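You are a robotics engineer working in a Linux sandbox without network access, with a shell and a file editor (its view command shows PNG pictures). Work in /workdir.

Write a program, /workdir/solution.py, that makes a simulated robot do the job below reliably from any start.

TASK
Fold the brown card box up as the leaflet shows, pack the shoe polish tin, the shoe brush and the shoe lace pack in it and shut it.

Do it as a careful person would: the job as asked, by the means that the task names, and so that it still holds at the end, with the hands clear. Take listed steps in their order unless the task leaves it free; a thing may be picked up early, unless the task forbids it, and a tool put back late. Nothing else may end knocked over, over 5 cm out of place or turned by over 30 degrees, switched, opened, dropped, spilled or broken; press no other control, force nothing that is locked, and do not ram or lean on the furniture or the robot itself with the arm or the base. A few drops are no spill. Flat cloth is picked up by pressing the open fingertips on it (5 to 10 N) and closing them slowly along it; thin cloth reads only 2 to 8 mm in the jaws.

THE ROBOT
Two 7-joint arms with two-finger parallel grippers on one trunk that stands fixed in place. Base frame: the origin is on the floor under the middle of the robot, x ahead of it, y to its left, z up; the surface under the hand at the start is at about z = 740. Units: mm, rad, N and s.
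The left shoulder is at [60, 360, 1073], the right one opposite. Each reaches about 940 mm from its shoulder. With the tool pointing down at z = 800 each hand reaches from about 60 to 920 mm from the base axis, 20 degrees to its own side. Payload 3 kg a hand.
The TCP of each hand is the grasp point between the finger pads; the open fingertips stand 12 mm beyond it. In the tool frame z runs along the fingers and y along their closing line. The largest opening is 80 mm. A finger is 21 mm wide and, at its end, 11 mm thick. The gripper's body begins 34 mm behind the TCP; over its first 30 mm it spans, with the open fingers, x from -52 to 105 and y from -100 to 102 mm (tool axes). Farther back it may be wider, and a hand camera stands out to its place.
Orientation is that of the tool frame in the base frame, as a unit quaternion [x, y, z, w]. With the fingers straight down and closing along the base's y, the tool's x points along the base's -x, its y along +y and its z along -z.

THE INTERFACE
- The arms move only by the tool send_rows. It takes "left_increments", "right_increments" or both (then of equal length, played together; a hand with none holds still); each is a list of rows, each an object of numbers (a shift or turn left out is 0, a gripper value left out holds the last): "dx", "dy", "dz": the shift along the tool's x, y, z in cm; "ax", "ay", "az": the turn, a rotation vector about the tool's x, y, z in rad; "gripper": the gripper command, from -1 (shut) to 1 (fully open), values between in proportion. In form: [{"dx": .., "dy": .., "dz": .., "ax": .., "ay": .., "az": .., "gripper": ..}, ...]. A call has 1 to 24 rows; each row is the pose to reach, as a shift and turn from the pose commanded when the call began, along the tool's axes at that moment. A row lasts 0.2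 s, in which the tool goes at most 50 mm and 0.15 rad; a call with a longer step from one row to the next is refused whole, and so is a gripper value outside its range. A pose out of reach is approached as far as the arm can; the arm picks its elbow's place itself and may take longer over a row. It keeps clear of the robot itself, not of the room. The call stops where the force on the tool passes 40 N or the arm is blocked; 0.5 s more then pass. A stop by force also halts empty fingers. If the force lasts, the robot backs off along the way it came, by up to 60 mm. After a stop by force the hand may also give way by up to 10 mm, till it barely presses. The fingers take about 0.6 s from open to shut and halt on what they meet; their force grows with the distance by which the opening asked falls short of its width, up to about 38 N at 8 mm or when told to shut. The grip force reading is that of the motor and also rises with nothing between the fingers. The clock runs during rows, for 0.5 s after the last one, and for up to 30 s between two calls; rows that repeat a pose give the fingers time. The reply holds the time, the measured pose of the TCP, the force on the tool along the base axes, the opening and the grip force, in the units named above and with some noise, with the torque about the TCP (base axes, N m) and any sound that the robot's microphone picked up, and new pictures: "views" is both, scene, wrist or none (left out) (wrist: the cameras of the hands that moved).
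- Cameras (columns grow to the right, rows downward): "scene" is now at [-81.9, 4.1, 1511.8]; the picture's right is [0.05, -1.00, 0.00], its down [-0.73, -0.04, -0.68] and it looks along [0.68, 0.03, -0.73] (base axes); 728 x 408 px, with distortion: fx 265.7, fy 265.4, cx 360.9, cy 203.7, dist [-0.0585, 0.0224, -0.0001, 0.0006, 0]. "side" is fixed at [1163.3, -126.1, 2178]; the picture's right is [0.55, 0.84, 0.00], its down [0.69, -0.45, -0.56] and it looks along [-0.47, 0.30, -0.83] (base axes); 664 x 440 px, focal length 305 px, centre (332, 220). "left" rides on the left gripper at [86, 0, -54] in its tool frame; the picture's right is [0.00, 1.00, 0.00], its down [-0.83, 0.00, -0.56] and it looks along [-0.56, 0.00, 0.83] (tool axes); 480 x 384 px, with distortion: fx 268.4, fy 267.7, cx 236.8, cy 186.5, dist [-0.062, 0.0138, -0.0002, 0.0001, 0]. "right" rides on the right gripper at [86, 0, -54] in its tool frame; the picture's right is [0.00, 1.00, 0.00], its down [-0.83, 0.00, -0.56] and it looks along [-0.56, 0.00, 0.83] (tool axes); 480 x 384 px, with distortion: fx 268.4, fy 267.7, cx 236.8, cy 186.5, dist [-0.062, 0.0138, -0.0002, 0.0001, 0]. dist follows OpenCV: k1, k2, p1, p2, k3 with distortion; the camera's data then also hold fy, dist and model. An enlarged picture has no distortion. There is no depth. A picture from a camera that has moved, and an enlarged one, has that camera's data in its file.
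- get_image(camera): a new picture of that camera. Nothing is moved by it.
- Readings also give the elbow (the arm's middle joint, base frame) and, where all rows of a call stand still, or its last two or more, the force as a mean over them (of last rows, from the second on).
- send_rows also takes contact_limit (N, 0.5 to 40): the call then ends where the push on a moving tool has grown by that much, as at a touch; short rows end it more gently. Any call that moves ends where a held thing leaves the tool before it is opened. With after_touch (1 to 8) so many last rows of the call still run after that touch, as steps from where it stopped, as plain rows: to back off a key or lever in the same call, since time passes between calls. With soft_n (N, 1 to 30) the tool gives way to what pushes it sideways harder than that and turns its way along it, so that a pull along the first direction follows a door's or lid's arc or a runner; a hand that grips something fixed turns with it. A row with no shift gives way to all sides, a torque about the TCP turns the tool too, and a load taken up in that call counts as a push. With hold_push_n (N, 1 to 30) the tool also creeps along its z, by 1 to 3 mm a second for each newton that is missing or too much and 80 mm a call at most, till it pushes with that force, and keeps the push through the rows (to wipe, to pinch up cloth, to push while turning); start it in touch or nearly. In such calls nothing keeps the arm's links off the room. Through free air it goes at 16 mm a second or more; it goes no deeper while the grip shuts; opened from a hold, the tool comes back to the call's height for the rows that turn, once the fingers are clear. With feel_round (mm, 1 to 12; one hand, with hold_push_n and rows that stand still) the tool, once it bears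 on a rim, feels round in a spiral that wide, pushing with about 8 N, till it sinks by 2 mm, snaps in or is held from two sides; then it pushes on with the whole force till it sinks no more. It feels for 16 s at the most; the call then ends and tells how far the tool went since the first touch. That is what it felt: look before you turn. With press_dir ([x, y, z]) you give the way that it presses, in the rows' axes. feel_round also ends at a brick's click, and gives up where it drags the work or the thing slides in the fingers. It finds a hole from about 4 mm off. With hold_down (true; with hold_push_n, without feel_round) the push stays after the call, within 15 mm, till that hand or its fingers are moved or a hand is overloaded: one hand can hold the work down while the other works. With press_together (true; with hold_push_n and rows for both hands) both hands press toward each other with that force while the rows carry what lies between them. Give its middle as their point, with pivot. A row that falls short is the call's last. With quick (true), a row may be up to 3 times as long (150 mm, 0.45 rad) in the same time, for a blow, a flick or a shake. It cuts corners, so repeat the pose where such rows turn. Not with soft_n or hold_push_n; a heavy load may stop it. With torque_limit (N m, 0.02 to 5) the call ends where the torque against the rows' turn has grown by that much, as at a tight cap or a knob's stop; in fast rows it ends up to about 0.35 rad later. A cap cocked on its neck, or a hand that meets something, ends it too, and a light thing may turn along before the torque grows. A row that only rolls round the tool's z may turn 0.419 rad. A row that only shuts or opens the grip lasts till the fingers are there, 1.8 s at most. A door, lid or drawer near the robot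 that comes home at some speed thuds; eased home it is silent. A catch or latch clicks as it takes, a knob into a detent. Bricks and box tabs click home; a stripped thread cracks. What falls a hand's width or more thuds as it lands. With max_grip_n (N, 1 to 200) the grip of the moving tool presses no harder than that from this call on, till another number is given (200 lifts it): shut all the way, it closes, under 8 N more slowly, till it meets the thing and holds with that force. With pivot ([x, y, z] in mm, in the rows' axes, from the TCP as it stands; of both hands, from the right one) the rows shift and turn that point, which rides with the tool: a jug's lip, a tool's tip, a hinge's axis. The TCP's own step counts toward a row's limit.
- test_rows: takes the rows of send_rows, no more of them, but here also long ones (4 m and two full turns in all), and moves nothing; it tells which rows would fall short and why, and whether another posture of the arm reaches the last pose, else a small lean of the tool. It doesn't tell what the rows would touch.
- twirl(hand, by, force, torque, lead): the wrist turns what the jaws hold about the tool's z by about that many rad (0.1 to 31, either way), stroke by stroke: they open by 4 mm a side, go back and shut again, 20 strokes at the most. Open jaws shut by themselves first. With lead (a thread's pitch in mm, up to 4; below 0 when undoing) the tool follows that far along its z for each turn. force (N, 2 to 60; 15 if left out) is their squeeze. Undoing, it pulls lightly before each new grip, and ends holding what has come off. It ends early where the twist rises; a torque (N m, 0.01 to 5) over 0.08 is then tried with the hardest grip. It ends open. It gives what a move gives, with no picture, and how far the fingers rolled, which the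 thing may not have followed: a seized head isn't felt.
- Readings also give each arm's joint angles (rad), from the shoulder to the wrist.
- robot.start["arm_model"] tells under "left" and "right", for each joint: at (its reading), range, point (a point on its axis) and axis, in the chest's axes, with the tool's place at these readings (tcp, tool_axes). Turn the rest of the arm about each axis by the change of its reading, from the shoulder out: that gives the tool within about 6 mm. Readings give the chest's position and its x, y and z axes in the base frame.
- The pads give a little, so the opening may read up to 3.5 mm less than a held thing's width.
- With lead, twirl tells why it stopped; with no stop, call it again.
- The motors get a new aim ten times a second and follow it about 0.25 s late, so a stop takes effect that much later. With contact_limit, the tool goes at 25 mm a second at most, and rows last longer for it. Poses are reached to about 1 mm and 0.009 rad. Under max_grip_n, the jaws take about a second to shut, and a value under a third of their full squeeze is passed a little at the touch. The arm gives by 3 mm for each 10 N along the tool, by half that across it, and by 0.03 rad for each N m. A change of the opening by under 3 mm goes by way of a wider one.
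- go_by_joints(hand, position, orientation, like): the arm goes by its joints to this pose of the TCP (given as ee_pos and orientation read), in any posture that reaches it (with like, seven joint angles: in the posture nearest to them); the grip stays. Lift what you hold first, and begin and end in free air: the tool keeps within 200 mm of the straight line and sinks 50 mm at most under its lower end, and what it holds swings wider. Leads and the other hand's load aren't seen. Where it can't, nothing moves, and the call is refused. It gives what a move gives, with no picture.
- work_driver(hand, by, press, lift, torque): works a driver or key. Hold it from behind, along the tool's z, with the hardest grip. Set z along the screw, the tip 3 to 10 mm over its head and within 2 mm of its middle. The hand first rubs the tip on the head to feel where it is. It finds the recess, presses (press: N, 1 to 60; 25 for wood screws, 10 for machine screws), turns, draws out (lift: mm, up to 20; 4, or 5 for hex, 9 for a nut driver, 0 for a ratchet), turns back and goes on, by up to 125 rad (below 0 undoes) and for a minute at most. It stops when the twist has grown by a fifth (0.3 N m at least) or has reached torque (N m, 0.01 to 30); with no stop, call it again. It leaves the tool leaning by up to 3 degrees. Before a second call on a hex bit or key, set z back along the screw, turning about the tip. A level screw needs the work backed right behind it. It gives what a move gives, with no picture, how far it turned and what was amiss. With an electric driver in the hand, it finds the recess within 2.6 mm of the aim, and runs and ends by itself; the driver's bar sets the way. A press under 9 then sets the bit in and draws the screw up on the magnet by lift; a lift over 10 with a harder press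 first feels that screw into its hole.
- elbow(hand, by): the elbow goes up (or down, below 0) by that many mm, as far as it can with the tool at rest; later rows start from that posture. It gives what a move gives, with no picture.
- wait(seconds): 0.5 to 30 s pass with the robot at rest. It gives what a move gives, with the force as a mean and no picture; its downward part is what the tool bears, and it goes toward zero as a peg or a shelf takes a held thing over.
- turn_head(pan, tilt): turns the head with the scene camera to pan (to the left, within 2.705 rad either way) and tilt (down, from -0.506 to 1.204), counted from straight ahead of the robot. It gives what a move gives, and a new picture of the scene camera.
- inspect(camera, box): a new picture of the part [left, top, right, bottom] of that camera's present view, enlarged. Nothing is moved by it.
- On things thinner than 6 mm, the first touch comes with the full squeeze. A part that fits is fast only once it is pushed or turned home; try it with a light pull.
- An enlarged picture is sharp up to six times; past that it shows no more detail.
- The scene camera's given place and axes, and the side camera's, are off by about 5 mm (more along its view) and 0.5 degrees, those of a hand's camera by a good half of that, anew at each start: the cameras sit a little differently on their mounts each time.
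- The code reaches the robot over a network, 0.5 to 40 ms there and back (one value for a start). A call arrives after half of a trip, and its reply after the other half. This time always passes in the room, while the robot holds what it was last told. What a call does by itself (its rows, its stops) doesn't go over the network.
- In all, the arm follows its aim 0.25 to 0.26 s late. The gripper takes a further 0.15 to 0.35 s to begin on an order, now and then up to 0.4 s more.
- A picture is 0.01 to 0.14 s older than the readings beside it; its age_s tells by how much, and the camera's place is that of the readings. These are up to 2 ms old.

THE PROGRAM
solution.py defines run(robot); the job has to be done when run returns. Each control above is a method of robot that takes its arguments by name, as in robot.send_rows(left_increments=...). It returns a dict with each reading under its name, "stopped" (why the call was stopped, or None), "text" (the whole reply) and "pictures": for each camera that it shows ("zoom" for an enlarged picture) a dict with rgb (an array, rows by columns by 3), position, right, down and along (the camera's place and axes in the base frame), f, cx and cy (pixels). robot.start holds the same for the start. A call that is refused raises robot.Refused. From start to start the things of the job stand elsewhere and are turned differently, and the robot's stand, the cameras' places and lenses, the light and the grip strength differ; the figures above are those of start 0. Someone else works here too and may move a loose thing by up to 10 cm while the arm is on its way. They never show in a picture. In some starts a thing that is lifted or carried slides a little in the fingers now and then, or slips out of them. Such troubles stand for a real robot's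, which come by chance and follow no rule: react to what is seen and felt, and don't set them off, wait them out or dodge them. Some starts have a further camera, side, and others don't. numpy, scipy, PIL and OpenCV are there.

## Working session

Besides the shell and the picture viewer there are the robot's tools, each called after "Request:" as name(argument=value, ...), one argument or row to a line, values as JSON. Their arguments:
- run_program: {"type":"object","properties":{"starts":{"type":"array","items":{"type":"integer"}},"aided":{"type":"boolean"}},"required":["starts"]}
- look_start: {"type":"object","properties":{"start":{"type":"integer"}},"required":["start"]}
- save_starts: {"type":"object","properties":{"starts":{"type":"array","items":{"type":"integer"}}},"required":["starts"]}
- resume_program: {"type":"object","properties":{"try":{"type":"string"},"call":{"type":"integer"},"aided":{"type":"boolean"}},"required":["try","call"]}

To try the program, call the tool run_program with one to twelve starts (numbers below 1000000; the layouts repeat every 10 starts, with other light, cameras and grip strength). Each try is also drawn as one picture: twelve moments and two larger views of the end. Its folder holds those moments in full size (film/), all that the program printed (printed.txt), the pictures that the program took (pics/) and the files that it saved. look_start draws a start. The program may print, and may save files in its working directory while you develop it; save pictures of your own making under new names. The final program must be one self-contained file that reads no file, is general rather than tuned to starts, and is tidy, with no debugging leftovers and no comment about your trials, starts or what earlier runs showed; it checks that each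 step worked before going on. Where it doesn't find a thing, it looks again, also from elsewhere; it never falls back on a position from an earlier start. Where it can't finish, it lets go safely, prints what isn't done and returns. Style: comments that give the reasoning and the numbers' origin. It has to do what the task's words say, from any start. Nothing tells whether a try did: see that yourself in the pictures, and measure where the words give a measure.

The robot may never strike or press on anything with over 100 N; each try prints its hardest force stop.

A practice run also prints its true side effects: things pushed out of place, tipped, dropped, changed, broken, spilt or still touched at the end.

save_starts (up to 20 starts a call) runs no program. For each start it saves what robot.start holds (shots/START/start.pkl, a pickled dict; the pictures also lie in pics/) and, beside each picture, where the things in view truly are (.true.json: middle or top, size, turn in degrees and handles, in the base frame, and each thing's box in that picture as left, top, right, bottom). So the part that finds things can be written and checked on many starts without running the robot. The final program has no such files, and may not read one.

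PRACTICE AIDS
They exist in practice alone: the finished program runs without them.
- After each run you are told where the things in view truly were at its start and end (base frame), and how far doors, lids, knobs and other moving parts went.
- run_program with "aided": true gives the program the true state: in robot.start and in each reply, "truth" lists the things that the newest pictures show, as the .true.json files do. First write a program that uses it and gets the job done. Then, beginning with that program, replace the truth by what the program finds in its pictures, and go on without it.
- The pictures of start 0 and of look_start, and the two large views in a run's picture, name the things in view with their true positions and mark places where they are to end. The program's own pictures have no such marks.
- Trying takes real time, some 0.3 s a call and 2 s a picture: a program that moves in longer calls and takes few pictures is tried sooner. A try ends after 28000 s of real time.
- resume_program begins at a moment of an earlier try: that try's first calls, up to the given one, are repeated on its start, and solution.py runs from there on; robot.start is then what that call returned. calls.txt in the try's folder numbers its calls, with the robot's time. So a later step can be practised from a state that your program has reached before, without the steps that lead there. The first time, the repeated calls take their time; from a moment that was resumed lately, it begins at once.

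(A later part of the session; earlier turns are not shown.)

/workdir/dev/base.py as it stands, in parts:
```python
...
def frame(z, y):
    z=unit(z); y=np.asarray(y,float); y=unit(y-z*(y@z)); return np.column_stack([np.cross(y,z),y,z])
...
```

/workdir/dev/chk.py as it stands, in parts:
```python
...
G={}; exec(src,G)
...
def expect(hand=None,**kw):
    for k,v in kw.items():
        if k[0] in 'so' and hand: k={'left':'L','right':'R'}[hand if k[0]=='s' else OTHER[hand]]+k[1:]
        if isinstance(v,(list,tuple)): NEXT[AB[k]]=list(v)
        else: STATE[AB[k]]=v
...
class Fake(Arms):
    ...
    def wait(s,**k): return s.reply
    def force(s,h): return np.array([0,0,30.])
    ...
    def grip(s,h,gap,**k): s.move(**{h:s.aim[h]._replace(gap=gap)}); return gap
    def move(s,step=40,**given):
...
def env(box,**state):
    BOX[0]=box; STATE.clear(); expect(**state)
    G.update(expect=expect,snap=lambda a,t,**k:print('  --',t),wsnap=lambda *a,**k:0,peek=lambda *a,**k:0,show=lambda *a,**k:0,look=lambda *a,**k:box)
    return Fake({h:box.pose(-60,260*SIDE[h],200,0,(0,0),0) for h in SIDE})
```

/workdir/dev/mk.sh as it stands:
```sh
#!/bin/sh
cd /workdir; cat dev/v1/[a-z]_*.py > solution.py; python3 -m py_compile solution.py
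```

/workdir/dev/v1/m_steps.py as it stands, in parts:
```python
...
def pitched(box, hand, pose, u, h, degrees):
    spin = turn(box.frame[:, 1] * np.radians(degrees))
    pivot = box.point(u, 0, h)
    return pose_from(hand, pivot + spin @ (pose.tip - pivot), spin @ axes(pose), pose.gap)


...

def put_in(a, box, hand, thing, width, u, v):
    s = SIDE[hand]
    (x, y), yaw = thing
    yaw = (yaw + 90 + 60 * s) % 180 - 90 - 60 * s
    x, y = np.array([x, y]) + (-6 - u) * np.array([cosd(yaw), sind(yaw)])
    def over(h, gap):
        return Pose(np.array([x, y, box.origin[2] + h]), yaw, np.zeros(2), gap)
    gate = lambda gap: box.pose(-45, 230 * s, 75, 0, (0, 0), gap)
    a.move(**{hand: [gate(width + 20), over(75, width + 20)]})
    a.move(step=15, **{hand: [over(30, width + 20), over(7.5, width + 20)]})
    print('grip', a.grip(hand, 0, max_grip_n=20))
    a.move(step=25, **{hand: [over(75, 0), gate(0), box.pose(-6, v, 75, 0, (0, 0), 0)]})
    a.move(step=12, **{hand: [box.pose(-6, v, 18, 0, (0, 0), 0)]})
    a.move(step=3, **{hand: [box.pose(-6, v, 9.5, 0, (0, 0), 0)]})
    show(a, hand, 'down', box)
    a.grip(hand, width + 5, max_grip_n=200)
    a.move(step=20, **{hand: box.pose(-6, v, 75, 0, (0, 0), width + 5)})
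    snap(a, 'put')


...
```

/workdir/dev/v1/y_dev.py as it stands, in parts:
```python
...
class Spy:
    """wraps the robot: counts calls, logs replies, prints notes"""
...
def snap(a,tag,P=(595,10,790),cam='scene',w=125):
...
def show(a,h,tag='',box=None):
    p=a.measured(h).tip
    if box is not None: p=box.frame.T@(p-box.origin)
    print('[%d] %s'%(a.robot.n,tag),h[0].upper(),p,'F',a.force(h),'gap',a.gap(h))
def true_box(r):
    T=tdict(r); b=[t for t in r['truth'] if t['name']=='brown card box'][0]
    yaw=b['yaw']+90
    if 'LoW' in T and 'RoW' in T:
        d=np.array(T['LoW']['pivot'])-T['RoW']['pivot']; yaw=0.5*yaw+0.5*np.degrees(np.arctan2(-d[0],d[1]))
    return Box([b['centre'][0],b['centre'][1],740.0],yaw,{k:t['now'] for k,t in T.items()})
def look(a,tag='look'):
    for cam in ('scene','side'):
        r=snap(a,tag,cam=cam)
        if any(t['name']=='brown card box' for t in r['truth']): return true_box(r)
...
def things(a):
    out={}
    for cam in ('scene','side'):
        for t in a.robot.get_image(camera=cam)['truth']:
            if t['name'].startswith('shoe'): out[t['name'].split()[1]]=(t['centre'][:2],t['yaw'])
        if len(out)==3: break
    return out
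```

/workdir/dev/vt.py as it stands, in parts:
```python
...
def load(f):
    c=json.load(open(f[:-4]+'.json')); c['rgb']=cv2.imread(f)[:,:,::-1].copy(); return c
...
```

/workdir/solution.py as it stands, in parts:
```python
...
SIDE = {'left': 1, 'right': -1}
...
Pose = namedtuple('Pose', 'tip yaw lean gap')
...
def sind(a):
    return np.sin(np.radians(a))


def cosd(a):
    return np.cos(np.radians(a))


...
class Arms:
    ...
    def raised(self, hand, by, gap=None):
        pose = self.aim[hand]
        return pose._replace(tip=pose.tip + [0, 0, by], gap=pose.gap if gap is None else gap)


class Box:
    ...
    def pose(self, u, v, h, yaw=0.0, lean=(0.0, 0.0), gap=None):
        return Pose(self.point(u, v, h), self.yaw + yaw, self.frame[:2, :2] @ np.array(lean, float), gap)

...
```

```bash
cd /workdir; cat dev/v1/y_dev.py dev/v1/z_run.py; ls tries 2>/dev/null | tail -5; ls dev
```

```text
import pickle, time
np.set_printoptions(precision=1, suppress=True, linewidth=200)
SHORT={'left':'L','right':'R','front':'f','back':'b','wall':'W','outer':'o','inner':'i','ear':'E','top':'t','lid':'Lid','wing':'w','tuck':'tuck','flap':''}
def tdict(r):
    return {''.join(SHORT[w] for w in t['name'].split()[3:]):t for t in r.get('truth',[]) if 'now' in t}
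def truth(r,only=None):
    out=['%s=%.0f'%(k,t['now']) for k,t in sorted(tdict(r).items()) if (k in only if only else abs(t['now'])>0.5)]
    for t in r.get('truth',[]):
        if t['name']=='brown card box': out.insert(0,'box%s y%.0f t%s'%([int(x) for x in t['centre']],t['yaw']+90,t['tilt']))
    return ' '.join(out)
def proj(c,P):
    d=np.asarray(P,float)-c['position']; z=d@c['along']
    return np.array([c['f']*(d@c['right'])/z+c['cx'],c['f']*(d@c['down'])/z+c['cy']])
class Spy:
    """wraps the robot: counts calls, logs replies, prints notes"""
    def __init__(s,r,n0=0): s._r=r; s.start=r.start; s.Refused=r.Refused; s.n=n0; s.log=[]; s.cams={}; s.k=0; s.only=None
    def __getattr__(s,name):
        f=getattr(s._r,name)
        def g(**kw):
            r=f(**kw); s.n+=1
            s.log.append((s.n,name,{k:v for k,v in kw.items()},{k:v for k,v in r.items() if k!='pictures'})); pickle.dump(s.log,open('log.pkl','wb'))
            if name in('send_rows','wait'):
                notes=[l[:230] for l in r['text'].split('\n') if l.strip() and (l.split(':')[0] not in r or 'heard' in l or 'reach' in l or 'ound' in l) and 'joints allow' not in l and 'icture' not in l]
                if notes or r['stopped']: print('   NOTE',s.n,r['stopped'],notes)
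            return r
        return g
CAM9={}
def snap(a,tag,P=(595,10,790),cam='scene',w=125):
    s=a.robot
    if cam not in s.cams: s.cams[cam]=(s.start.get('pictures',{}).get(cam) or s.get_image(camera=cam)['pictures'][cam])
    c=s.cams[cam]
    if cam=='side': w=w*0.8
    u=proj(c,P); h=w*c['rgb'].shape[0]/c['rgb'].shape[1]
    r=s.inspect(camera=cam,box=[int(u[0]-w/2),int(u[1]-h/2),int(u[0]+w/2),int(u[1]+h/2)])
    s.k+=1
    cv2.imwrite('s%02d_%s.png'%(s.k,tag),r['pictures']['zoom']['rgb'][:,:,::-1])
    print('[%d] %s'%(s.n,tag),truth(r,s.only))
    return r
def wsnap(a,tag,hand):
    s=a.robot; r=s.get_image(camera=hand); s.k+=1
    cv2.imwrite('s%02d_%s.png'%(s.k,tag),r['pictures'][hand]['rgb'][:,:,::-1])
    print('[%d] %s'%(s.n,tag),truth(r,s.only))
    return r
def show(a,h,tag='',box=None):
    p=a.measured(h).tip
    if box is not None: p=box.frame.T@(p-box.origin)
    print('[%d] %s'%(a.robot.n,tag),h[0].upper(),p,'F',a.force(h),'gap',a.gap(h))
def true_box(r):
    T=tdict(r); b=[t for t in r['truth'] if t['name']=='brown card box'][0]
    yaw=b['yaw']+90
    if 'LoW' in T and 'RoW' in T:
        d=np.array(T['LoW']['pivot'])-T['RoW']['pivot']; yaw=0.5*yaw+0.5*np.degrees(np.arctan2(-d[0],d[1]))
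    return Box([b['centre'][0],b['centre'][1],740.0],yaw,{k:t['now'] for k,t in T.items()})
def look(a,tag='look'):
    for cam in ('scene','side'):
        r=snap(a,tag,cam=cam)
        if any(t['name']=='brown card box' for t in r['truth']): return true_box(r)
def expect(*a,**k): pass
def peek(a,box,u,v,h,tag='peek',w=24,cam='scene'):
    return snap(a,tag,P=box.point(u,v,h),w=w,cam=cam)
def things(a):
    out={}
    for cam in ('scene','side'):
        for t in a.robot.get_image(camera=cam)['truth']:
            if t['name'].startswith('shoe'): out[t['name'].split()[1]]=(t['centre'][:2],t['yaw'])
        if len(out)==3: break
    return out

def run(robot):
    a=Arms(Spy(robot,219))
    box=look(a)
    a.robot.only=['Lid','tuck','LLidw','RLidw','bW','fW']
    shut(a,box)
    box=look(a)
    close_lid(a,box,'right')
base.py
chk.py
e1.py
kin.py
lg.py
mk.sh
mont.py
v1
vt.py
```

```bash
cd /workdir; ls runs | tail -8; ls runs/*040* ; cat runs/*040*/printed.txt | tail -60; cat dev/chk.py; cat dev/mont.py dev/lg.py dev/vt.py
```

```text
033_start9
034_start9
035_start9
036_start9
037_start9
038_start9
039_start9
040_start9
calls.txt
film
film.png
log.pkl
pics
printed.txt
s01_look.png
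s02_wpinch.png
s03_bent.png
s04_tpinch.png
s05_wpinch.png
s06_rolled.png
s07_look.png
s08_corner.png
s09_carry.png
s10_carry.png
s11_carry.png
s12_flat.png
s13_pressed.png
s14_pressed.png
s15_pressed.png
s16_left.png
s17_end.png
solution.py
[221] look box[592, 4, 741] y2 t0 LLidw=-1 LWt=91 LbE=89 LfE=89 LiW=89 LoW=89 RLidw=2 RWt=89 RfE=89 RiW=90 RoW=89
tuck pinch 1.6
wing pinch 3.6
[230] wpinch box[591, 4, 741] y1 t0 LLidw=-1 Lid=-0 RLidw=172 bW=84 fW=86 tuck=0
[231] bent L [ 55.2  16.4 160.7] F [-0.9  0.9  3. ] gap 1.6
[232] bent box[591, 5, 741] y1 t0 LLidw=-1 Lid=0 RLidw=172 bW=84 fW=86 tuck=40
tuck pinch 8.9
[239] tpinch box[593, 6, 742] y0 t1 LLidw=-1 Lid=1 RLidw=172 bW=84 tuck=157
wing pinch 3.8
[248] wpinch box[590, 6, 742] y2 t0 LLidw=172 Lid=0 RLidw=172 bW=84 tuck=93
[251] rolled box[592, 5, 741] y2 t0 LLidw=172 Lid=18 RLidw=172 bW=86 tuck=93
[254] look box[591, 4, 741] y2 t0 LLidw=103 RLidw=104
[258] corner R [ 23.4   0.1 129.2] F [-0.1 -0.   0.4] gap 28.9
[259] corner box[591, 5, 741] y2 t0 LLidw=103 Lid=18 RLidw=103 bW=86 fW=86 tuck=107
[260] 120 R [  3.6   0.2 119.2] F [0.3 0.3 1.8] gap 29.0
[261] carry box[587, 6, 741] y2 t0 LLidw=103 Lid=30 RLidw=103 bW=86 fW=86 tuck=111
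[262] 140 R [-14.9   0.2  98.9] F [ 0.6 -0.2  0.5] gap 28.9
[263] carry box[587, 5, 741] y2 t0 LLidw=103 Lid=49 RLidw=103 bW=86 fW=86 tuck=115
[264] 160 R [-25.8   0.7  71.7] F [0.2 0.  1.3] gap 28.6
[265] carry box[589, 6, 741] y2 t0 LLidw=103 Lid=72 RLidw=103 bW=86 fW=86 tuck=113
[266] flat R [-55.6   0.8  56.8] F [-0.5 -1.4  5.8] gap 69.8
[267] flat box[543, 4, 741] y2 t0 LLidw=103 Lid=86 RLidw=103 bW=86 fW=86 tuck=99
[268] pressed R [-56.    0.7  54.9] F [-0.8 -0.1  6.7] gap 70.0
[269] pressed box[543, 4, 741] y2 t0 LLidw=103 Lid=90 RLidw=103 bW=86 fW=86 tuck=96
[270] pressed R [-55.6   1.   52.3] F [-0.4  0.1  7.8] gap 69.1
[271] pressed box[543, 4, 741] y2 t0 LLidw=103 Lid=96 RLidw=103 bW=86 fW=86 tuck=94
[272] pressed R [-54.8   1.1  51.8] F [-1.9 -1.4 12.8] gap 68.8
[273] pressed box[543, 4, 741] y2 t0 LLidw=103 Lid=97 RLidw=103 bW=86 fW=86 tuck=94
[275] left box[543, 4, 741] y2 t0 LLidw=103 Lid=59 RLidw=103 bW=86 fW=86 tuck=93
[278] end box[543, 4, 741] y2 t0 LLidw=103 Lid=59 RLidw=103 bW=86
"""offline clearance checker: exec step code with a fake robot; expect(...) gives hinge angles (lists = per leg of next move)"""
import glob,numpy as np,cv2,sys
src=''.join(open(f).read() for f in sorted(glob.glob('/workdir/dev/v1/[a-x]_*.py')))
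G={}; exec(src,G)
globals().update({k:v for k,v in G.items() if not k.startswith('__')})
AB={'fW':'front','bW':'back','Lid':'lid','tuck':'tuck'}
for S,n in(('L','left'),('R','right')):
    AB.update({S+'fE':n+' front ear',S+'bE':n+' back ear',S+'oW':n+' outer',S+'Wt':n+' top',S+'iW':n+' inner',S+'w':n+' wing'})
BA={v:k for k,v in AB.items()}; BA['base']='base'
PTS={}
for n,(p,_,_,o) in PANELS.items():
    o=np.array(o,float); g=np.mgrid[o[:,0].min():o[:,0].max():4,o[:,1].min():o[:,1].max():4].reshape(2,-1).T
    g=[q for q in g if cv2.pointPolygonTest(o.astype(np.float32),tuple(map(float,q)),False)>0]
    for a,b in zip(o,np.roll(o,-1,0)): g+=list(np.linspace(a,b,int(np.linalg.norm(b-a)/1.5)+2))
    PTS[n]=np.c_[np.array(g),np.zeros(len(g))]
def boxes(g):
    B={'body':((-33,-104,-110),(33,104,-45)),'block':((-52,-17,-95),(-27,17,-56)),'cam':((72,-15,-88),(105,15,-56)),'arm':((31,-10,-90),(105,10,-70)),'link7':((-48,-48,-230),(48,90,-110))}
    for s,nm in((1,'+'),(-1,'-')):
        for k,(t,z0,z1) in enumerate([(10.2,-18,0),(14,-23,-20),(19,-29,-26),(25,-46,-34)]):
            y=sorted([s*g/2,s*(g/2+t)]); B[('tip' if k==0 else 'root%d'%k)+nm]=((-10.5,y[0],z0),(10.5,y[1],z1))
    return B
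LAST=[0]; STATE={}; NEXT={}; TAG=['']; BOX=[None]; LIM=[4]; FING=[1.5]
def expect(hand=None,**kw):
    for k,v in kw.items():
        if k[0] in 'so' and hand: k={'left':'L','right':'R'}[hand if k[0]=='s' else OTHER[hand]]+k[1:]
        if isinstance(v,(list,tuple)): NEXT[AB[k]]=list(v)
        else: STATE[AB[k]]=v
def clear(pose,state,out,hand,where):
    box=BOX[0]; R=box.frame.T@axes(pose); t=box.frame.T@(pose.tip-box.origin); F=folded(state); B=boxes(pose.gap or 0)
    for bn,(lo,hi) in B.items():
        c=np.array([[x,y,z] for x in(lo[0],hi[0]) for y in(lo[1],hi[1]) for z in(lo[2],hi[2])])@R.T+t
        k=(hand,bn.rstrip('123+-') if 'root' in bn else bn,'table'); d=c[:,2].min()
        if d<out.get(k,(99,))[0]: out[k]=(d,where)
    for n,P in PTS.items():
        Q=(P@F[n][0].T+F[n][1]-t)@R
        if np.abs(Q-[0,0,-100]).max(1).min()>140: continue
        for bn,(lo,hi) in B.items():
            q=np.maximum(np.array(lo)-Q,Q-np.array(hi)); d=(np.linalg.norm(np.maximum(q,0),axis=1)+np.minimum(q.max(1),0)).min()-1
            k=(hand,bn.rstrip('123+-') if 'root' in bn else bn,BA[n])
            if d<out.get(k,(99,))[0]: out[k]=(d,where)
def hands(p,q,out,where):
    if np.linalg.norm(p.tip-q.tip)>330: return
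    for an,(lo,hi) in boxes(p.gap or 0).items():
        if an[:3] in('tip','roo'): continue
        P=np.stack(np.meshgrid(*[np.linspace(l,h,max(2,int((h-l)/12))) for l,h in zip(lo,hi)]),-1).reshape(-1,3)
        Q=(P@axes(p).T+p.tip-q.tip)@axes(q)
        for bn,(l2,h2) in boxes(q.gap or 0).items():
            e=np.maximum(np.array(l2)-Q,Q-np.array(h2)); d=(np.linalg.norm(np.maximum(e,0),axis=1)+np.minimum(e.max(1),0)).min()-10
            k=('H','hand','hand-10')
            if d<out.get(k,(99,))[0]: out[k]=(d,where+an+'/'+bn)
class Fake(Arms):
    def __init__(s,aim): s.aim=aim; s.robot=s; s.n=0; s.reply={'stopped':None,'text':''}
    def wait(s,**k): return s.reply
    def force(s,h): return np.array([0,0,30.])
    def gap(s,h): return s.aim[h].gap
    def measured(s,h,gap=None): return s.aim[h]
    def grip(s,h,gap,**k): s.move(**{h:s.aim[h]._replace(gap=gap)}); return gap
    def move(s,step=40,**given):
        import inspect
        fr=[f for f in inspect.stack()[1:] if f.function not in('grip','press')][0]
        ways={h:([w] if isinstance(w,Pose) else list(w)) for h,w in given.items() if h in SIDE}; out={}
        legs=max(map(len,ways.values()))
        for leg in range(legs):
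            new={**STATE,**{k:v[min(leg,len(v)-1)] for k,v in NEXT.items()}}
            old=dict(s.aim)
            for h,w in ways.items():
                goal=w[min(leg,len(w)-1)]; n=min(8,s.steps(s.aim[h],goal,6))
                for k in range(1,n+1):
                    st={q:STATE.get(q,0)+(new[q]-STATE.get(q,0))*k/n for q in new}
                    clear(blend(s.aim[h],goal,k/n),st,out,h[0].upper(),'%.1f'%(leg+k/n))
                    o=OTHER[h]; og=ways[o][min(leg,len(ways[o])-1)] if o in ways else old[o]
                    hands(blend(old[h],goal,k/n),blend(old[o],og,k/n),out,'%.1f'%(leg+k/n))
                s.aim[h]=goal._replace(gap=s.aim[h].gap if goal.gap is None else goal.gap)
            STATE.update(new)
        NEXT.clear(); s.n+=1
        bad=['%s.%s/%s %.0f@%s'%(*k,d,w) for k,(d,w) in sorted(out.items()) if d<(FING[0] if k[1][:3] in('tip','roo') else LIM[0])]
        if bad and bad!=LAST[0]: print(('%s:%d '%(fr.function,s.n)+'; '.join(bad))[:230])
        LAST[0]=bad
        return True
def env(box,**state):
    BOX[0]=box; STATE.clear(); expect(**state)
    G.update(expect=expect,snap=lambda a,t,**k:print('  --',t),wsnap=lambda *a,**k:0,peek=lambda *a,**k:0,show=lambda *a,**k:0,look=lambda *a,**k:box)
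    return Fake({h:box.pose(-60,260*SIDE[h],200,0,(0,0),0) for h in SIDE})
import sys,glob
from PIL import Image, ImageDraw
def mont(files,cols,out,scale=1.0):
    ims=[Image.open(f).convert('RGB') for f in files]
    ims=[i.resize((int(i.width*scale),int(i.height*scale)),Image.LANCZOS) for i in ims]
    w=max(i.width for i in ims);h=max(i.height for i in ims)
    rows=(len(ims)+cols-1)//cols
    W=Image.new('RGB',(w*cols,h*rows))
    for k,i in enumerate(ims):
        ImageDraw.Draw(i).text((3,3),files[k].split('/')[-1],fill=(255,255,0))
        W.paste(i,((k%cols)*w,(k//cols)*h))
    W.save(out)
if __name__=='__main__':
    mont(sys.argv[3:],int(sys.argv[1]),'/tmp/m.png',float(sys.argv[2]))
import pickle,sys
L=pickle.load(open('/workdir/runs/%s/log.pkl'%sys.argv[1],'rb'))
ns=set(map(int,sys.argv[2:]))
for n,name,kw,r in L:
    if n in ns and "left_ee_pos" in r:
        print(n,name,{k:(len(v) if isinstance(v,list) else v) for k,v in kw.items()})
        for h in('left','right'): print('   ',h[0],r[h+'_ee_pos'],r[h+'_orientation'],'F',r[h+'_contact_force'],'T',r[h+'_torque'],'g',r[h+'_finger_gap'],'elb',r[h+'_elbow'])
import numpy as np, cv2, json
def load(f):
    c=json.load(open(f[:-4]+'.json')); c['rgb']=cv2.imread(f)[:,:,::-1].copy(); return c
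def project(c,P):
    d=np.asarray(P,float)-np.array(c['position'])
    z=d@np.array(c['along']); x=d@np.array(c['right'])/z; y=d@np.array(c['down'])/z
    if 'dist' in c:
        k1,k2,p1,p2,k3=c['dist']; r2=x*x+y*y; k=1+k1*r2+k2*r2*r2+k3*r2**3
        x,y=x*k+2*p1*x*y+p2*(r2+2*x*x), y*k+p1*(r2+2*y*y)+2*p2*x*y
    u=np.stack([c['f']*x+c['cx'],c.get('fy',c['f'])*y+c['cy']],-1)
    u[z<=0]=-1e4
    return u
def ortho(cs,x0,x1,y0,y1,z,s):
    xs=np.arange(x1,x0,-1/s); ys=np.arange(y1,y0,-1/s)
    X,Y=np.meshgrid(xs,ys,indexing='ij'); P=np.stack([X,Y,np.full_like(X,z)],-1)
    out=np.zeros(X.shape+(3,),np.uint8)
    for c in cs:
        u=project(c,P).astype(np.float32); h,w=c['rgb'].shape[:2]
        ok=(u[...,0]>=0)&(u[...,0]<=w-1)&(u[...,1]>=0)&(u[...,1]<=h-1)
        im=cv2.remap(c['rgb'],u[...,0],u[...,1],cv2.INTER_LINEAR)
        out[ok]=im[ok]
    return out
```

```bash
cd /workdir; python3 - <<'E'
import pickle,glob
L=pickle.load(open(glob.glob('runs/*040*/log.pkl')[0],'rb'))
for n,name,kw,r in L[-3:]:
    for t in r.get('truth',[]): print(t)
    print()
    break
print(L[-1][3]['text'][:1500])
E
```

```text
{'name': 'brown card box', 'centre': [543.0, 4.0, 741.0], 'size': [161.0, 97.0, 2.0], 'yaw': -88.0, 'tilt': 0, 'foot_top_z': [740.0, 742.0]}
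{'name': 'shoe polish tin', 'centre': [624.0, 334.0, 749.0], 'size': [50.0, 50.0, 19.0], 'yaw': -86.0, 'tilt': 0, 'foot_top_z': [740.0, 759.0]}
{'name': 'brown card box inside', 'top': [547.0, 4.0, 742.0], 'size': [122.0, 71.0], 'yaw': -88.0}
{'name': 'shoe brush', 'centre': [615.0, -334.0, 751.0], 'size': [80.0, 26.0, 23.0], 'yaw': -88.0, 'tilt': 0, 'foot_top_z': [740.0, 763.0]}
{'name': 'shoe lace pack', 'centre': [728.0, -262.0, 749.0], 'size': [60.0, 30.0, 18.0], 'yaw': -78.0, 'tilt': 0, 'foot_top_z': [740.0, 758.0]}
{'name': 'brown card box left wall top', 'centre': [540.0, 83.0, 793.0], 'moves': 'turns', 'axis': [1.0, 0.04, 0.0], 'pivot': [540.0, 85.0, 793.0], 'now': 90.5, 'shut_open': [90.0, 0.0]}
{'name': 'brown card box left lid wing', 'centre': [542.0, 72.0, 806.0], 'handles': [[525.0, 68.0, 798.0]], 'moves': 'turns', 'axis': [-0.81, -0.03, 0.58], 'pivot': [554.0, 77.0, 820.0], 'now': 102.6, 'shut_open': [90.0, 0.0]}
{'name': 'brown card box left back ear', 'centre': [569.0, 83.0, 767.0], 'handles': [[553.0, 83.0, 764.0]], 'moves': 'turns', 'axis': [0.07, 0.0, 1.0], 'pivot': [590.0, 84.0, 767.0], 'now': 89.4, 'shut_open': [90.0, 0.0]}
{'name': 'brown card box left outer wall', 'centre': [540.0, 85.0, 767.0], 'moves': 'turns', 'axis': [1.0, 0.04, 0.0], 'pivot': [540.0, 84.0, 741.0], 'now': 89.4, 'shut_open': [90.0, 0.0]}
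{'name': 'brown card box left inner wall', 'centre': [540.0, 80.0, 768.0], 'handles': [[540.0, 79.0, 750.0]], 'moves': 'turns', 'axis': [1.0, 0.04, 0.0], 'pivot': [540.0, 80.0, 793.0], 'now': 88.7, 'shut_open': [90.0, 0.0]}
{'name': 'brown card box left front ear', 'centre': [510.0, 81.0, 767.0], 'handles': [[526.0, 82.0, 764.0]], 'moves': 'turns', 'axis': [0.07, 0.0, -1.0], 'pivot': [489.0, 80.0, 767.0], 'now': 89.4, 'shut_open': [90.0, 0.0]}
{'name': 'brown card box lid', 'centre': [556.0, 4.0, 820.0], 'moves': 'turns', 'axis': [0.04, -1.0, 0.0], 'pivot': [595.0, 6.0, 793.0], 'now': 58.8, 'shut_open': [90.0, 0.0]}
{'name': 'brown card box right wall top', 'centre': [546.0, -75.0, 793.0], 'moves': 'turns', 'axis': [-1.0, -0.04, 0.0], 'pivot': [546.0, -78.0, 793.0], 'now': 88.9, 'shut_open': [90.0, 0.0]}
{'name': 'brown card box right lid wing', 'centre': [547.0, -64.0, 806.0], 'handles': [[530.0, -61.0, 798.0]], 'moves': 'turns', 'axis': [0.81, 0.03, -0.58], 'pivot': [560.0, -68.0, 820.0], 'now': 103.2, 'shut_open': [90.0, 0.0]}
{'name': 'brown card box back wall', 'centre': [593.0, 6.0, 767.0], 'moves': 'turns', 'axis': [0.04, -1.0, 0.0], 'pivot': [591.0, 6.0, 741.0], 'now': 85.8, 'shut_open': [90.0, 0.0]}
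{'name': 'brown card box right outer wall', 'centre': [546.0, -77.0, 767.0], 'moves': 'turns', 'axis': [-1.0, -0.04, 0.0], 'pivot': [546.0, -77.0, 741.0], 'now': 89.4, 'shut_open': [90.0, 0.0]}

5.79 times; it has an f, cx and cy of its own
```

```bash
cd /workdir; python3 dev/mont.py 4 0.55 runs/040_start9/s0[7-9]*.png runs/040_start9/s1[0-7]*.png; ls pics start0 start0/pics; ls runs/00[1-4]*/ | head -60
```

```text
pics:

start0:
pics

start0/pics:
000_left.json
000_left.png
000_right.json
000_right.png
000_scene.json
000_scene.png
000_side.json
000_side.png
runs/002_start0/:
calls.txt
film
film.png
pics
printed.txt
solution.py

runs/003_start9/:
calls.txt
film
film.png
pics
printed.txt
solution.py

runs/004_start9/:
calls.txt
film
film.png
pics
printed.txt
solution.py
```

View /tmp/m.png

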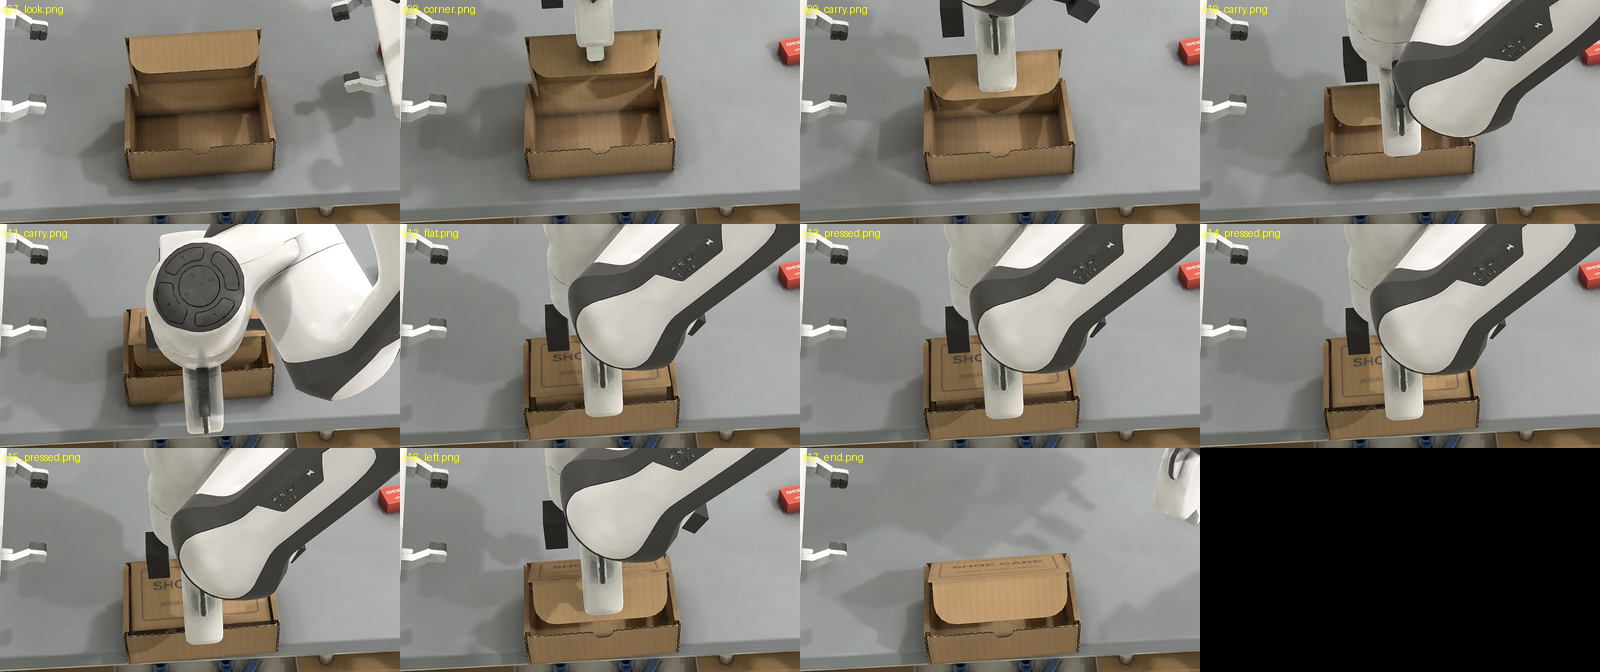

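```bash
cd /workdir; cp dev/v1/m_steps.py dev/m_steps_040.py; python3 - <<'E'
s=open('dev/v1/m_steps.py').read()
i=s.index('def put_in')
s=s[:i]+'''def put_in(a, box, hand, thing, width, u, v, height, tilt=0):
    s = SIDE[hand]
    (x, y), yaw = thing
    yaw = (yaw + 90 + 60 * s) % 180 - 90 - 60 * s
    x, y = np.array([x, y]) + (-6 - u) * np.array([cosd(yaw), sind(yaw)])
    def over(h, gap):
        return Pose(np.array([x, y, box.origin[2] + h]), yaw, np.zeros(2), gap)
    gate = lambda gap: box.pose(-45, 230 * s, 85, 0, (0, 0), gap)
    at = lambda h, gap: box.pose(-6, v, h, 0, (0, -tilt * s), gap)
    a.move(**{hand: [gate(width + 20), over(75, width + 20)]})
    a.move(step=15, **{hand: [over(30, width + 20), over(height, width + 20)]})
    print('grip', a.grip(hand, 0, max_grip_n=20))
    a.move(step=25, **{hand: [over(85, 0), gate(0), at(85, 0)]})
    a.move(step=12, **{hand: [at(height + 12, 0)]})
    a.move(step=3, **{hand: [at(height + 3.5, 0)]})
    show(a, hand, 'down', box)
    a.grip(hand, width + 4, max_grip_n=200)
    a.move(step=20, **{hand: at(75, width + 4)})
    where(a, box)


def make_room(a, box, hand):
    at = lambda h, gap: box.pose(-4, -1.5, h, 0, (0, -3 * SIDE[hand]), gap)
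    a.move(**{hand: [at(75, 0)] * 3})
    a.move(step=12, **{hand: at(13, 0)})
    a.move(**{hand: [at(13, g) for g in np.linspace(8, 56, 13)] + [at(13, 56)] * 3})
    show(a, hand, 'room', box)
    a.move(**{hand: [at(13, 46)] * 3 + [at(75, 46), box.pose(-45, 230 * SIDE[hand], 75, 0, (0, 0), 46)]})
    where(a, box)


HINGE = np.array([54.0, 53.2])


def ray(angle):
    return np.array([cosd(angle), sind(angle)])


def on_lid(box, hand, theta, along, ahead, v, yaw, lean, gap):
    s = SIDE[hand]
    upright = box.pose(HINGE[0] - ahead, v * s, HINGE[1] + along, yaw * s, (0, -lean * s), gap)
    return pitched(box, hand, upright, *HINGE, 90 - theta)


def at_wing(box, hand, along, pad, out, gap):
    return on_lid(box, hand, 84, along, pad - gap / 2, 73 + out, 90, 72, gap)


def at_tuck(box, hand, pad, out, gap):
    return on_lid(box, hand, 84, 95 + out, pad - gap / 2, 15, -90, 0, gap)


def way_to_tuck(box, hand):
    s = SIDE[hand]
    return [box.pose(-45, 210 * s, 170, 0, (0, 0), 50), box.pose(0, 160 * s, 215, -90 * s, (0, 0), 50), at_tuck(box, hand, 25, 65, 50)]


def way_to_wing(box, hand):
    s = SIDE[hand]
    return [box.pose(-45, 230 * s, 120, 90 * s, (0, -30 * s), 80), at_wing(box, hand, 60, -22, 92, 80)]


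def hold_tuck(a, box, hand):
    a.move(step=20, **{hand: at_tuck(box, hand, 25, 15, 50)})
    print('tuck pinch', a.grip(hand, 0))


def fold_wing(a, box, hand, along, gap):
    at = lambda *place: at_wing(box, hand, *place)
    a.move(step=20, **{hand: at(60, -20, 29, 80)})
    expect(hand, sw=[24, 54, 82, 110, 136])
    a.move(step=8, **{hand: [at(60, 2, 28, 80), at(60, 16, 20, 80), at(60, 24, 6, 80), at(along, 24, -9, 80), at(along, 20, -19, 80)]})
    expect(hand, sw=[136, 152])
    a.move(step=5, **{hand: [at(along, 20, -19, 28)] + [at(along, gap - 1, -19, gap)] * 4})
    show(a, hand, 'wing', box); snap(a, 'wpinch')


def leave_wing(a, box, hand, along):
    expect(hand, sw=[100, 89])
    a.move(step=5, **{hand: [at_wing(box, hand, along, 50, -19, 80)] * 3})
    a.move(step=25, **{hand: [at_wing(box, hand, 60, 50, 20, 80), at_wing(box, hand, 60, 30, 92, 80)]})
    snap(a, 'wleft')


def fold_tuck(a, box, hand):
    at = lambda *place: at_tuck(box, hand, *place)
    corner = HINGE + 95 * ray(84)
    held = at(0, 15, 0)
    expect(tuck=[20, 40, 65, 65, 40])
    a.move(step=10, **{hand: [pitched(box, hand, held, *corner, -t) for t in (20, 40, 65, 65, 65, 65, 38)]})
    a.grip(hand, 20)
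    snap(a, 'bent')
    expect(tuck=[33])
    a.move(**{hand: [pitched(box, hand, at(10, 55, 20), *corner, -35), at(14, 58, 50)]})
    expect(tuck=[40, 54, 82, 106])
    a.move(step=6, **{hand: [at(16, 36, 50), at(18, 22, 50), at(24, 6, 50), at(24, -6, 50)]})
    a.move(step=3, **{hand: at(24, -6, 30.5)})
    show(a, hand, 'corner', box); snap(a, 'corner')


def close_lid(a, box, hand):
    s = SIDE[hand]
    gap = 30.5
    def carry(theta):
        pitch = max(theta - 126, -6)
        u, h = HINGE + 89 * ray(theta) + 24 * ray(theta + 90) + gap / 2 * ray(pitch)
        return box.pose(u, 15 * s, h, -90 * s, (pitch, 0), gap)
    def on_top(theta, pitch):
        u, h = HINGE + 71 * ray(theta) + ray(theta - 90) - gap / 2 * ray(pitch)
        return box.pose(u, 15 * s, h, -90 * s, (pitch, 0), gap)
    for ts in ((95, 105), (120, 135), (148, 160)):
        expect(Lid=[t - 84 for t in ts])
        a.move(step=6, **{hand: [carry(t) for t in ts]})
        show(a, hand, ts[-1], box); snap(a, 'carry')
    expect(Lid=[79, 86, 96], tuck=[97, 92, 88])
    a.move(step=4, **{hand: [on_top(163, 25), on_top(170, 10)]})
    show(a, hand, 'in', box); snap(a, 'in')
    a.move(step=3, **{hand: [on_top(180, -8)]})
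    show(a, hand, 'flat', box); snap(a, 'flat')
    for k in range(4):
        a.move(step=1, **{hand: [a.raised(hand, -2)] * 6})
        show(a, hand, 'pressed', box)
        if a.force(hand)[2] > 5: break
    a.reply = a.robot.wait(seconds=4); snap(a, 'pressed')
    a.move(step=4, **{hand: a.raised(hand, 40)})
    snap(a, 'left')
    a.move(**{hand: box.pose(-20, 230 * s, 150, -45 * s, (0, 0), 70)})
    snap(a, 'away')
    a.reply = a.robot.wait(seconds=20)
    snap(a, 'end')


def shut(a, box):
    a.move(right=way_to_tuck(box, 'right'), left=[box.pose(-45, 230, 100, 0, (0, 0), 80)] + way_to_wing(box, 'left'))
    hold_tuck(a, box, 'right')
    fold_wing(a, box, 'left', 60, 10.5)
    leave_wing(a, box, 'left', 60)
    a.grip('right', 50)
    a.move(right=way_to_tuck(box, 'right')[::-1], left=[a.aim['left']] + way_to_wing(box, 'left')[::-1])
    a.move(left=way_to_tuck(box, 'left'), right=way_to_wing(box, 'right'))
    hold_tuck(a, box, 'left')
    fold_wing(a, box, 'right', 40, 15)
    fold_tuck(a, box, 'left')
    leave_wing(a, box, 'right', 40)
    close_lid(a, box, 'left')
'''
open('dev/v1/m_steps.py','w').write(s)
y=open('dev/v1/y_dev.py').read()
y+='''def where(a,box):
    r=snap(a,'where')
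    b=[t for t in r['truth'] if t['name']=='brown card box']
    if b: box=true_box(r)
    print('   ',' '.join('%s %s y%.0f'%(t['name'].split()[1],box.frame.T@(np.array(t['centre'])-box.origin),t['yaw']-box.yaw) for t in r['truth'] if t['name'].startswith('shoe')))
'''
open('dev/v1/y_dev.py','w').write(y)
open('dev/v1/z_run.py','w').write('''
def run(robot):
    a=Arms(Spy(robot,219))
    box=look(a)
    a.robot.only=['Lid','tuck','LLidw','RLidw','bW','fW']
    T=things(a); print(T)
    put_in(a,box,'right',T['lace'],30,0,-31,8)
    put_in(a,box,'right',T['brush'],26,4,31,13)
    make_room(a,box,'right')
    put_in(a,box,'left',T['polish'],50,-6,-1.5,9.5,3)
    box=look(a)
    shut(a,box)
''')
E
sed -i "s/peek=lambda \*a,\*\*k:0,/peek=lambda *a,**k:0,where=lambda *a,**k:0,/" dev/chk.py
cat > /tmp/c.py <<'E'
import sys; sys.path.insert(0,'/workdir/dev')
from chk import *
box=Box([590,10,740],0)
a=env(box,fW=86,bW=84,RoW=90,LoW=90,RWt=90,LWt=90,RiW=90,LiW=90,RfE=90,LfE=90,RbE=90,LbE=90)
a.aim['left']=box.pose(-6,0,75,0,(0,0),54); a.aim['right']=box.pose(-45,-230,75,0,(0,0),46)
FING[0]=-2
G['shut'](a,box)
E
python3 /tmp/c.py; grep -n "things\|put_in" runs/038_start9/solution.py | tail -6
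```

```text
tuck pinch 0
fold_wing:5 L.tip+/Lw -2@4.0
  -- wpinch
  -- wleft
tuck pinch 0
fold_wing:15 R.tip-/Rw -2@4.0
  -- wpinch
fold_tuck:17 L.root/tuck -2@6.8; L.tip+/tuck -6@6.5; L.tip-/tuck -2@7.0
  -- bent
  -- corner
  -- wleft
  -- carry
  -- carry
  -- carry
  -- in
close_lid:28 L.tip+/Lid -5@1.0
  -- flat
  -- pressed
close_lid:30 L.tip+/Lid -4@0.1
  -- left
  -- away
  -- end
461:def put_in(a, box, hand, thing, width, u, v):
642:def things(a):
652:    box=look(a); T=things(a)
661:    put_in(a,box,'right',T['brush'],26,2,-33)
662:    put_in(a,box,'right',T['lace'],30,0,31)
664:    put_in(a,box,'left',T['polish'],50,-6,-1.5)
```

```bash
cd /workdir; sh dev/mk.sh
```

```text
(no output)
```

Request:
resume_program(
  try="037_start9",
  call=219,
  aided=true,
)

```text
start 9: the program ran to its end; ended at 510 s after 89 calls; force stops 1, the hardest at 41 N; side effects: none; picture: runs/041_start9/film.png
truly, at the start (base frame, mm): brown card box middle [613.0, -2.0, 741.0], turned -90.0 degrees; shoe polish tin middle [624.0, 334.0, 749.0], turned -86.0 degrees; brown card box inside top [617.0, -2.0, 742.0], turned -90.0 degrees; shoe brush middle [615.0, -334.0, 751.0], turned -88.0 degrees; shoe lace pack middle [728.0, -262.0, 749.0], turned -78.0 degrees; brown card box right front ear middle [541.0, -101.0, 741.0], turned to -0.0 degrees (shut 90.0, open 0.0); brown card box right inner wall middle [614.0, -165.0, 741.0], turned to -0.0 degrees (shut 90.0, open 0.0); brown card box right wall top middle [614.0, -137.0, 741.0], turned to -0.0 degrees (shut 90.0, open 0.0); brown card box left inner wall middle [613.0, 161.0, 741.0], turned to -0.0 degrees (shut 90.0, open 0.0); brown card box right outer wall middle [613.0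, -109.0, 741.0], turned to -0.0 degrees (shut 90.0, open 0.0); brown card box left wall top middle [613.0, 134.0, 741.0], turned to -0.0 degrees (shut 90.0, open 0.0); brown card box left outer wall middle [613.0, 105.0, 741.0], turned to -0.0 degrees (shut 90.0, open 0.0); brown card box left front ear middle [540.0, 97.0, 741.0], turned to -0.0 degrees (shut 90.0, open 0.0); brown card box left back ear middle [686.0, 98.0, 741.0], turned to 0.0 degrees (shut 90.0, open 0.0); brown card box front wall middle [539.0, -2.0, 741.0], turned to 0.0 degrees (shut 90.0, open 0.0); brown card box right back ear middle [686.0, -101.0, 741.0], turned to 0.0 degrees (shut 90.0, open 0.0)
truly, at the end (base frame, mm): brown card box middle [634.0, 161.0, 741.0], turned -110.0 degrees; shoe polish tin middle [586.0, 2.0, 749.0], turned 1.0 degrees; brown card box inside top [638.0, 160.0, 742.0], turned -110.0 degrees; shoe brush middle [705.0, -400.0, 751.0], turned -119.0 degrees; shoe lace pack middle [621.0, 126.0, 751.0], turned 161.0 degrees; brown card box right wall top middle [608.0, 87.0, 793.0], turned to 90.7 degrees (shut 90.0, open 0.0); brown card box right lid wing middle [610.0, 92.0, 803.0], turned to 87.8 degrees (shut 90.0, open 0.0); brown card box right back ear middle [635.0, 77.0, 767.0], turned to 89.4 degrees (shut 90.0, open 0.0); brown card box right outer wall middle [607.0, 85.0, 767.0], turned to 89.4 degrees (shut 90.0, open 0.0); brown card box right inner wall middle [609.0, 90.0, 768.0], turned to 88.5 degrees (shut 90.0, open 0.0); brown card box left lid wing middle [660.0, 230.0, 803.0], turned to 87.8 degrees (shut 90.0, open 0.0); brown card box right front ear middle [580.0, 97.0, 767.0], turned to 89.4 degrees (shut 90.0, open 0.0);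 brown card box left outer wall middle [662.0, 238.0, 767.0], turned to 89.4 degrees (shut 90.0, open 0.0); brown card box left inner wall middle [660.0, 233.0, 768.0], turned to 88.7 degrees (shut 90.0, open 0.0); brown card box left back ear middle [688.0, 225.0, 767.0], turned to 89.4 degrees (shut 90.0, open 0.0); brown card box lid middle [646.0, 157.0, 819.0], turned to 60.8 degrees (shut 90.0, open 0.0)
truly, parts that move: brown card box right front ear turns from 90 (shut) to 0 (open) degrees: -0 at the start, -0 to 91.3 on the way, 89.4 at the end; brown card box right inner wall turns from 90 (shut) to 0 (open) degrees: -0 at the start, -0 to 90.1 on the way, 88.5 at the end; brown card box right wall top turns from 90 (shut) to 0 (open) degrees: -0 at the start, -0 to 91 on the way, 90.7 at the end; brown card box left inner wall turns from 90 (shut) to 0 (open) degrees: -0 at the start, -0 to 88.7 on the way, 88.7 at the end; brown card box right outer wall turns from 90 (shut) to 0 (open) degrees: -0 at the start, -0 to 90.6 on the way, 89.4 at the end; brown card box left wall top turns from 90 (shut) to 0 (open) degrees: -0 at the start, -0 to 90.6 on the way, 90.5 at the end; brown card box left outer wall turns from 90 (shut) to 0 (open) degrees: -0 at the start, -0 to 89.4 on the way, 89.4 at the end; brown card box left front ear turns from 90 (shut) to 0 (open) degrees: -0 at the start, -0 to 89.4 on the way, 89.4 at the end
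1 Lid=0 bW=84 fW=86 tuck=-0
    polish [-49.8 184.4   9. ] y-70 brush [ 230.4 -498.8   11. ] y-103 lace [  0.  -36.4  11. ] y181
grip 48.3
[254] down L [-5.6 -1.4 13.3] F [-0.3  1.2  1. ] gap 48.3
[257] where box[621, 143, 741] y-16 t0 Lid=0 RLidw=2 bW=84 fW=86 tuck=-0
    polish [   5.2 -145.2    9. ] y17 brush [ 230.4 -498.8   11. ] y-103 lace [  0.  -36.4  11. ] y181
[258] look box[621, 143, 741] y-16 t0 Lid=0 RLidw=2 bW=84 fW=86 tuck=-0
   NOTE 260 None ['left hand out of reach, approached as far as the arm can: row 5 (row 5: the arm is stretched; short by 10.0 mm and 0.035 rad)']
tuck pinch 1.4
[265] wing L [ 56.3  54.3 112.9] F [0.  0.4 0.1] gap 10.8
[266] wpinch box[621, 144, 741] y-16 t0 LLidw=159 Lid=-0 RLidw=2 bW=84 fW=86 tuck=1
[269] wleft box[621, 144, 741] y-16 t0 LLidw=84 Lid=0 RLidw=2 bW=84 tuck=0
   NOTE 271 None ['left hand out of reach, approached as far as the arm can: row 7 (row 7: the arm is stretched; short by 12.0 mm and 0.0 rad)']
tuck pinch 1.4
[278] wing R [ 53.1 -54.4  93.8] F [-0.8 -0.2 -0.2] gap 14.7
[279] wpinch box[622, 144, 741] y-16 t0 LLidw=84 Lid=1 RLidw=148 bW=84 fW=86 tuck=-0
[282] bent box[622, 145, 741] y-16 t0 LLidw=84 Lid=-0 RLidw=147 bW=84 fW=86 tuck=30
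[285] corner L [ 55.4  15.1 144.1] F [-0.6 -0.9  1.5] gap 30.1
[286] corner box[624, 148, 743] y-20 t3 LLidw=84 Lid=4 RLidw=146 bW=84 fW=86 tuck=99
[289] wleft box[623, 150, 742] y-21 t1 LLidw=84 Lid=1 RLidw=86 bW=84 tuck=100
[290] 105 L [ 23.4  14.2 133.3] F [ 0.1 -0.2  2.5] gap 30.4
[291] carry box[622, 147, 741] y-21 t0 LLidw=84 Lid=17 RLidw=86 bW=85 fW=86 tuck=103
[292] 135 L [-11.1  15.  103. ] F [-0.3 -0.8  0.9] gap 30.5
[293] carry box[624, 146, 741] y-19 t0 LLidw=87 Lid=49 RLidw=87 bW=86 fW=86 tuck=102
[294] 160 L [-24.3  14.4  71.1] F [-0.3 -1.1  1.8] gap 30.5
[295] carry box[637, 143, 741] y-16 t0 LLidw=88 Lid=76 RLidw=88 bW=86 fW=86 tuck=73
[296] in L [-30.   14.5  65.1] F [0.  0.  0.8] gap 30.1
[297] in box[636, 145, 741] y-15 t0 LLidw=88 Lid=85 RLidw=88 fW=86 tuck=59
[298] flat L [-30.7  15.4  59.5] F [0.7 2.4 6.2] gap 29.6
[299] flat box[636, 145, 741] y-15 t0 LLidw=89 Lid=91 RLidw=89 bW=86 fW=86 tuck=19
[300] pressed L [-31.1  15.3  58.3] F [0.1 0.5 5.9] gap 30.0
[302] pressed box[636, 145, 741] y-15 t0 LLidw=89 Lid=93 RLidw=89 bW=86 fW=86 tuck=6
[304] left box[633, 146, 741] y-15 t0 LLidw=88 Lid=68 RLidw=88 bW=86 fW=86 tuck=25
[306] away box[634, 161, 741] y-20 t0 LLidw=88 Lid=61 RLidw=88
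[308] end box[634, 161, 741] y-20 t0 LLidw=88 Lid=61 RLidw=88
```

```bash
cd /workdir; head -22 runs/041_start9/printed.txt | cut -c1-250; python3 dev/mont.py 4 0.55 runs/041_start9/s*.png
```

```text
[221] look box[592, 4, 741] y2 t0 LLidw=-1 LWt=91 LbE=89 LfE=89 LiW=89 LoW=89 RLidw=2 RWt=89 RfE=89 RiW=90 RoW=89
{'polish': ([624.0, 334.0], -86.0), 'brush': ([615.0, -334.0], -88.0), 'lace': ([728.0, -262.0], -78.0)}
grip 28.8
[229] down R [ -5.8 -30.7  12.6] F [ 0.1  0.4 -0.1] gap 28.8
[232] where box[592, 4, 741] y2 t0 Lid=0 RLidw=2 bW=84 fW=86 tuck=-0
    polish [ 43.5 328.7   9. ] y-88 brush [  11.2 -338.6   11. ] y-90 lace [ -1.1 -31.   11. ] y-179
grip 25.2
   NOTE 236 stopped in row 8 (right hand): the held thing left the tool; the commanded pose is now the measured one []
   NOTE 239 stopped in row 3 (right hand): the force on the tool passed its limit at 41 N (the readings are from after the stop); the commanded pose is now the measured one []
[239] down R [ 1.  31.8 37.1] F [-1.   0.1  4.7] gap 0.0
[242] where box[621, 143, 741] y-16 t0 Lid=0 RLidw=2 bW=84 fW=86
    polish [-48.8 184.7   9. ] y-70 brush [ 227.8 -500.    11. ] y-103 lace [ -0.2 -36.4  11. ] y181
[245] room R [-4.5 -2.4 13.1] F [-0.2  0.1  3.7] gap 55.9
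[247] where box[621, 143, 741] y-16 t0 LLidw=-1 Lid=0 bW=84 fW=86 tuck=-0
    polish [-49.8 184.4   9. ] y-70 brush [ 230.4 -498.8   11. ] y-103 lace [  0.  -36.4  11. ] y181
grip 48.3
[254] down L [-5.6 -1.4 13.3] F [-0.3  1.2  1. ] gap 48.3
[257] where box[621, 143, 741] y-16 t0 Lid=0 RLidw=2 bW=84 fW=86 tuck=-0
    polish [   5.2 -145.2    9. ] y17 brush [ 230.4 -498.8   11. ] y-103 lace [  0.  -36.4  11. ] y181
[258] look box[621, 143, 741] y-16 t0 Lid=0 RLidw=2 bW=84 fW=86 tuck=-0
   NOTE 260 None ['left hand out of reach, approached as far as the arm can: row 5 (row 5: the arm is stretched; short by 10.0 mm and 0.035 rad)']
tuck pinch 1.4
```

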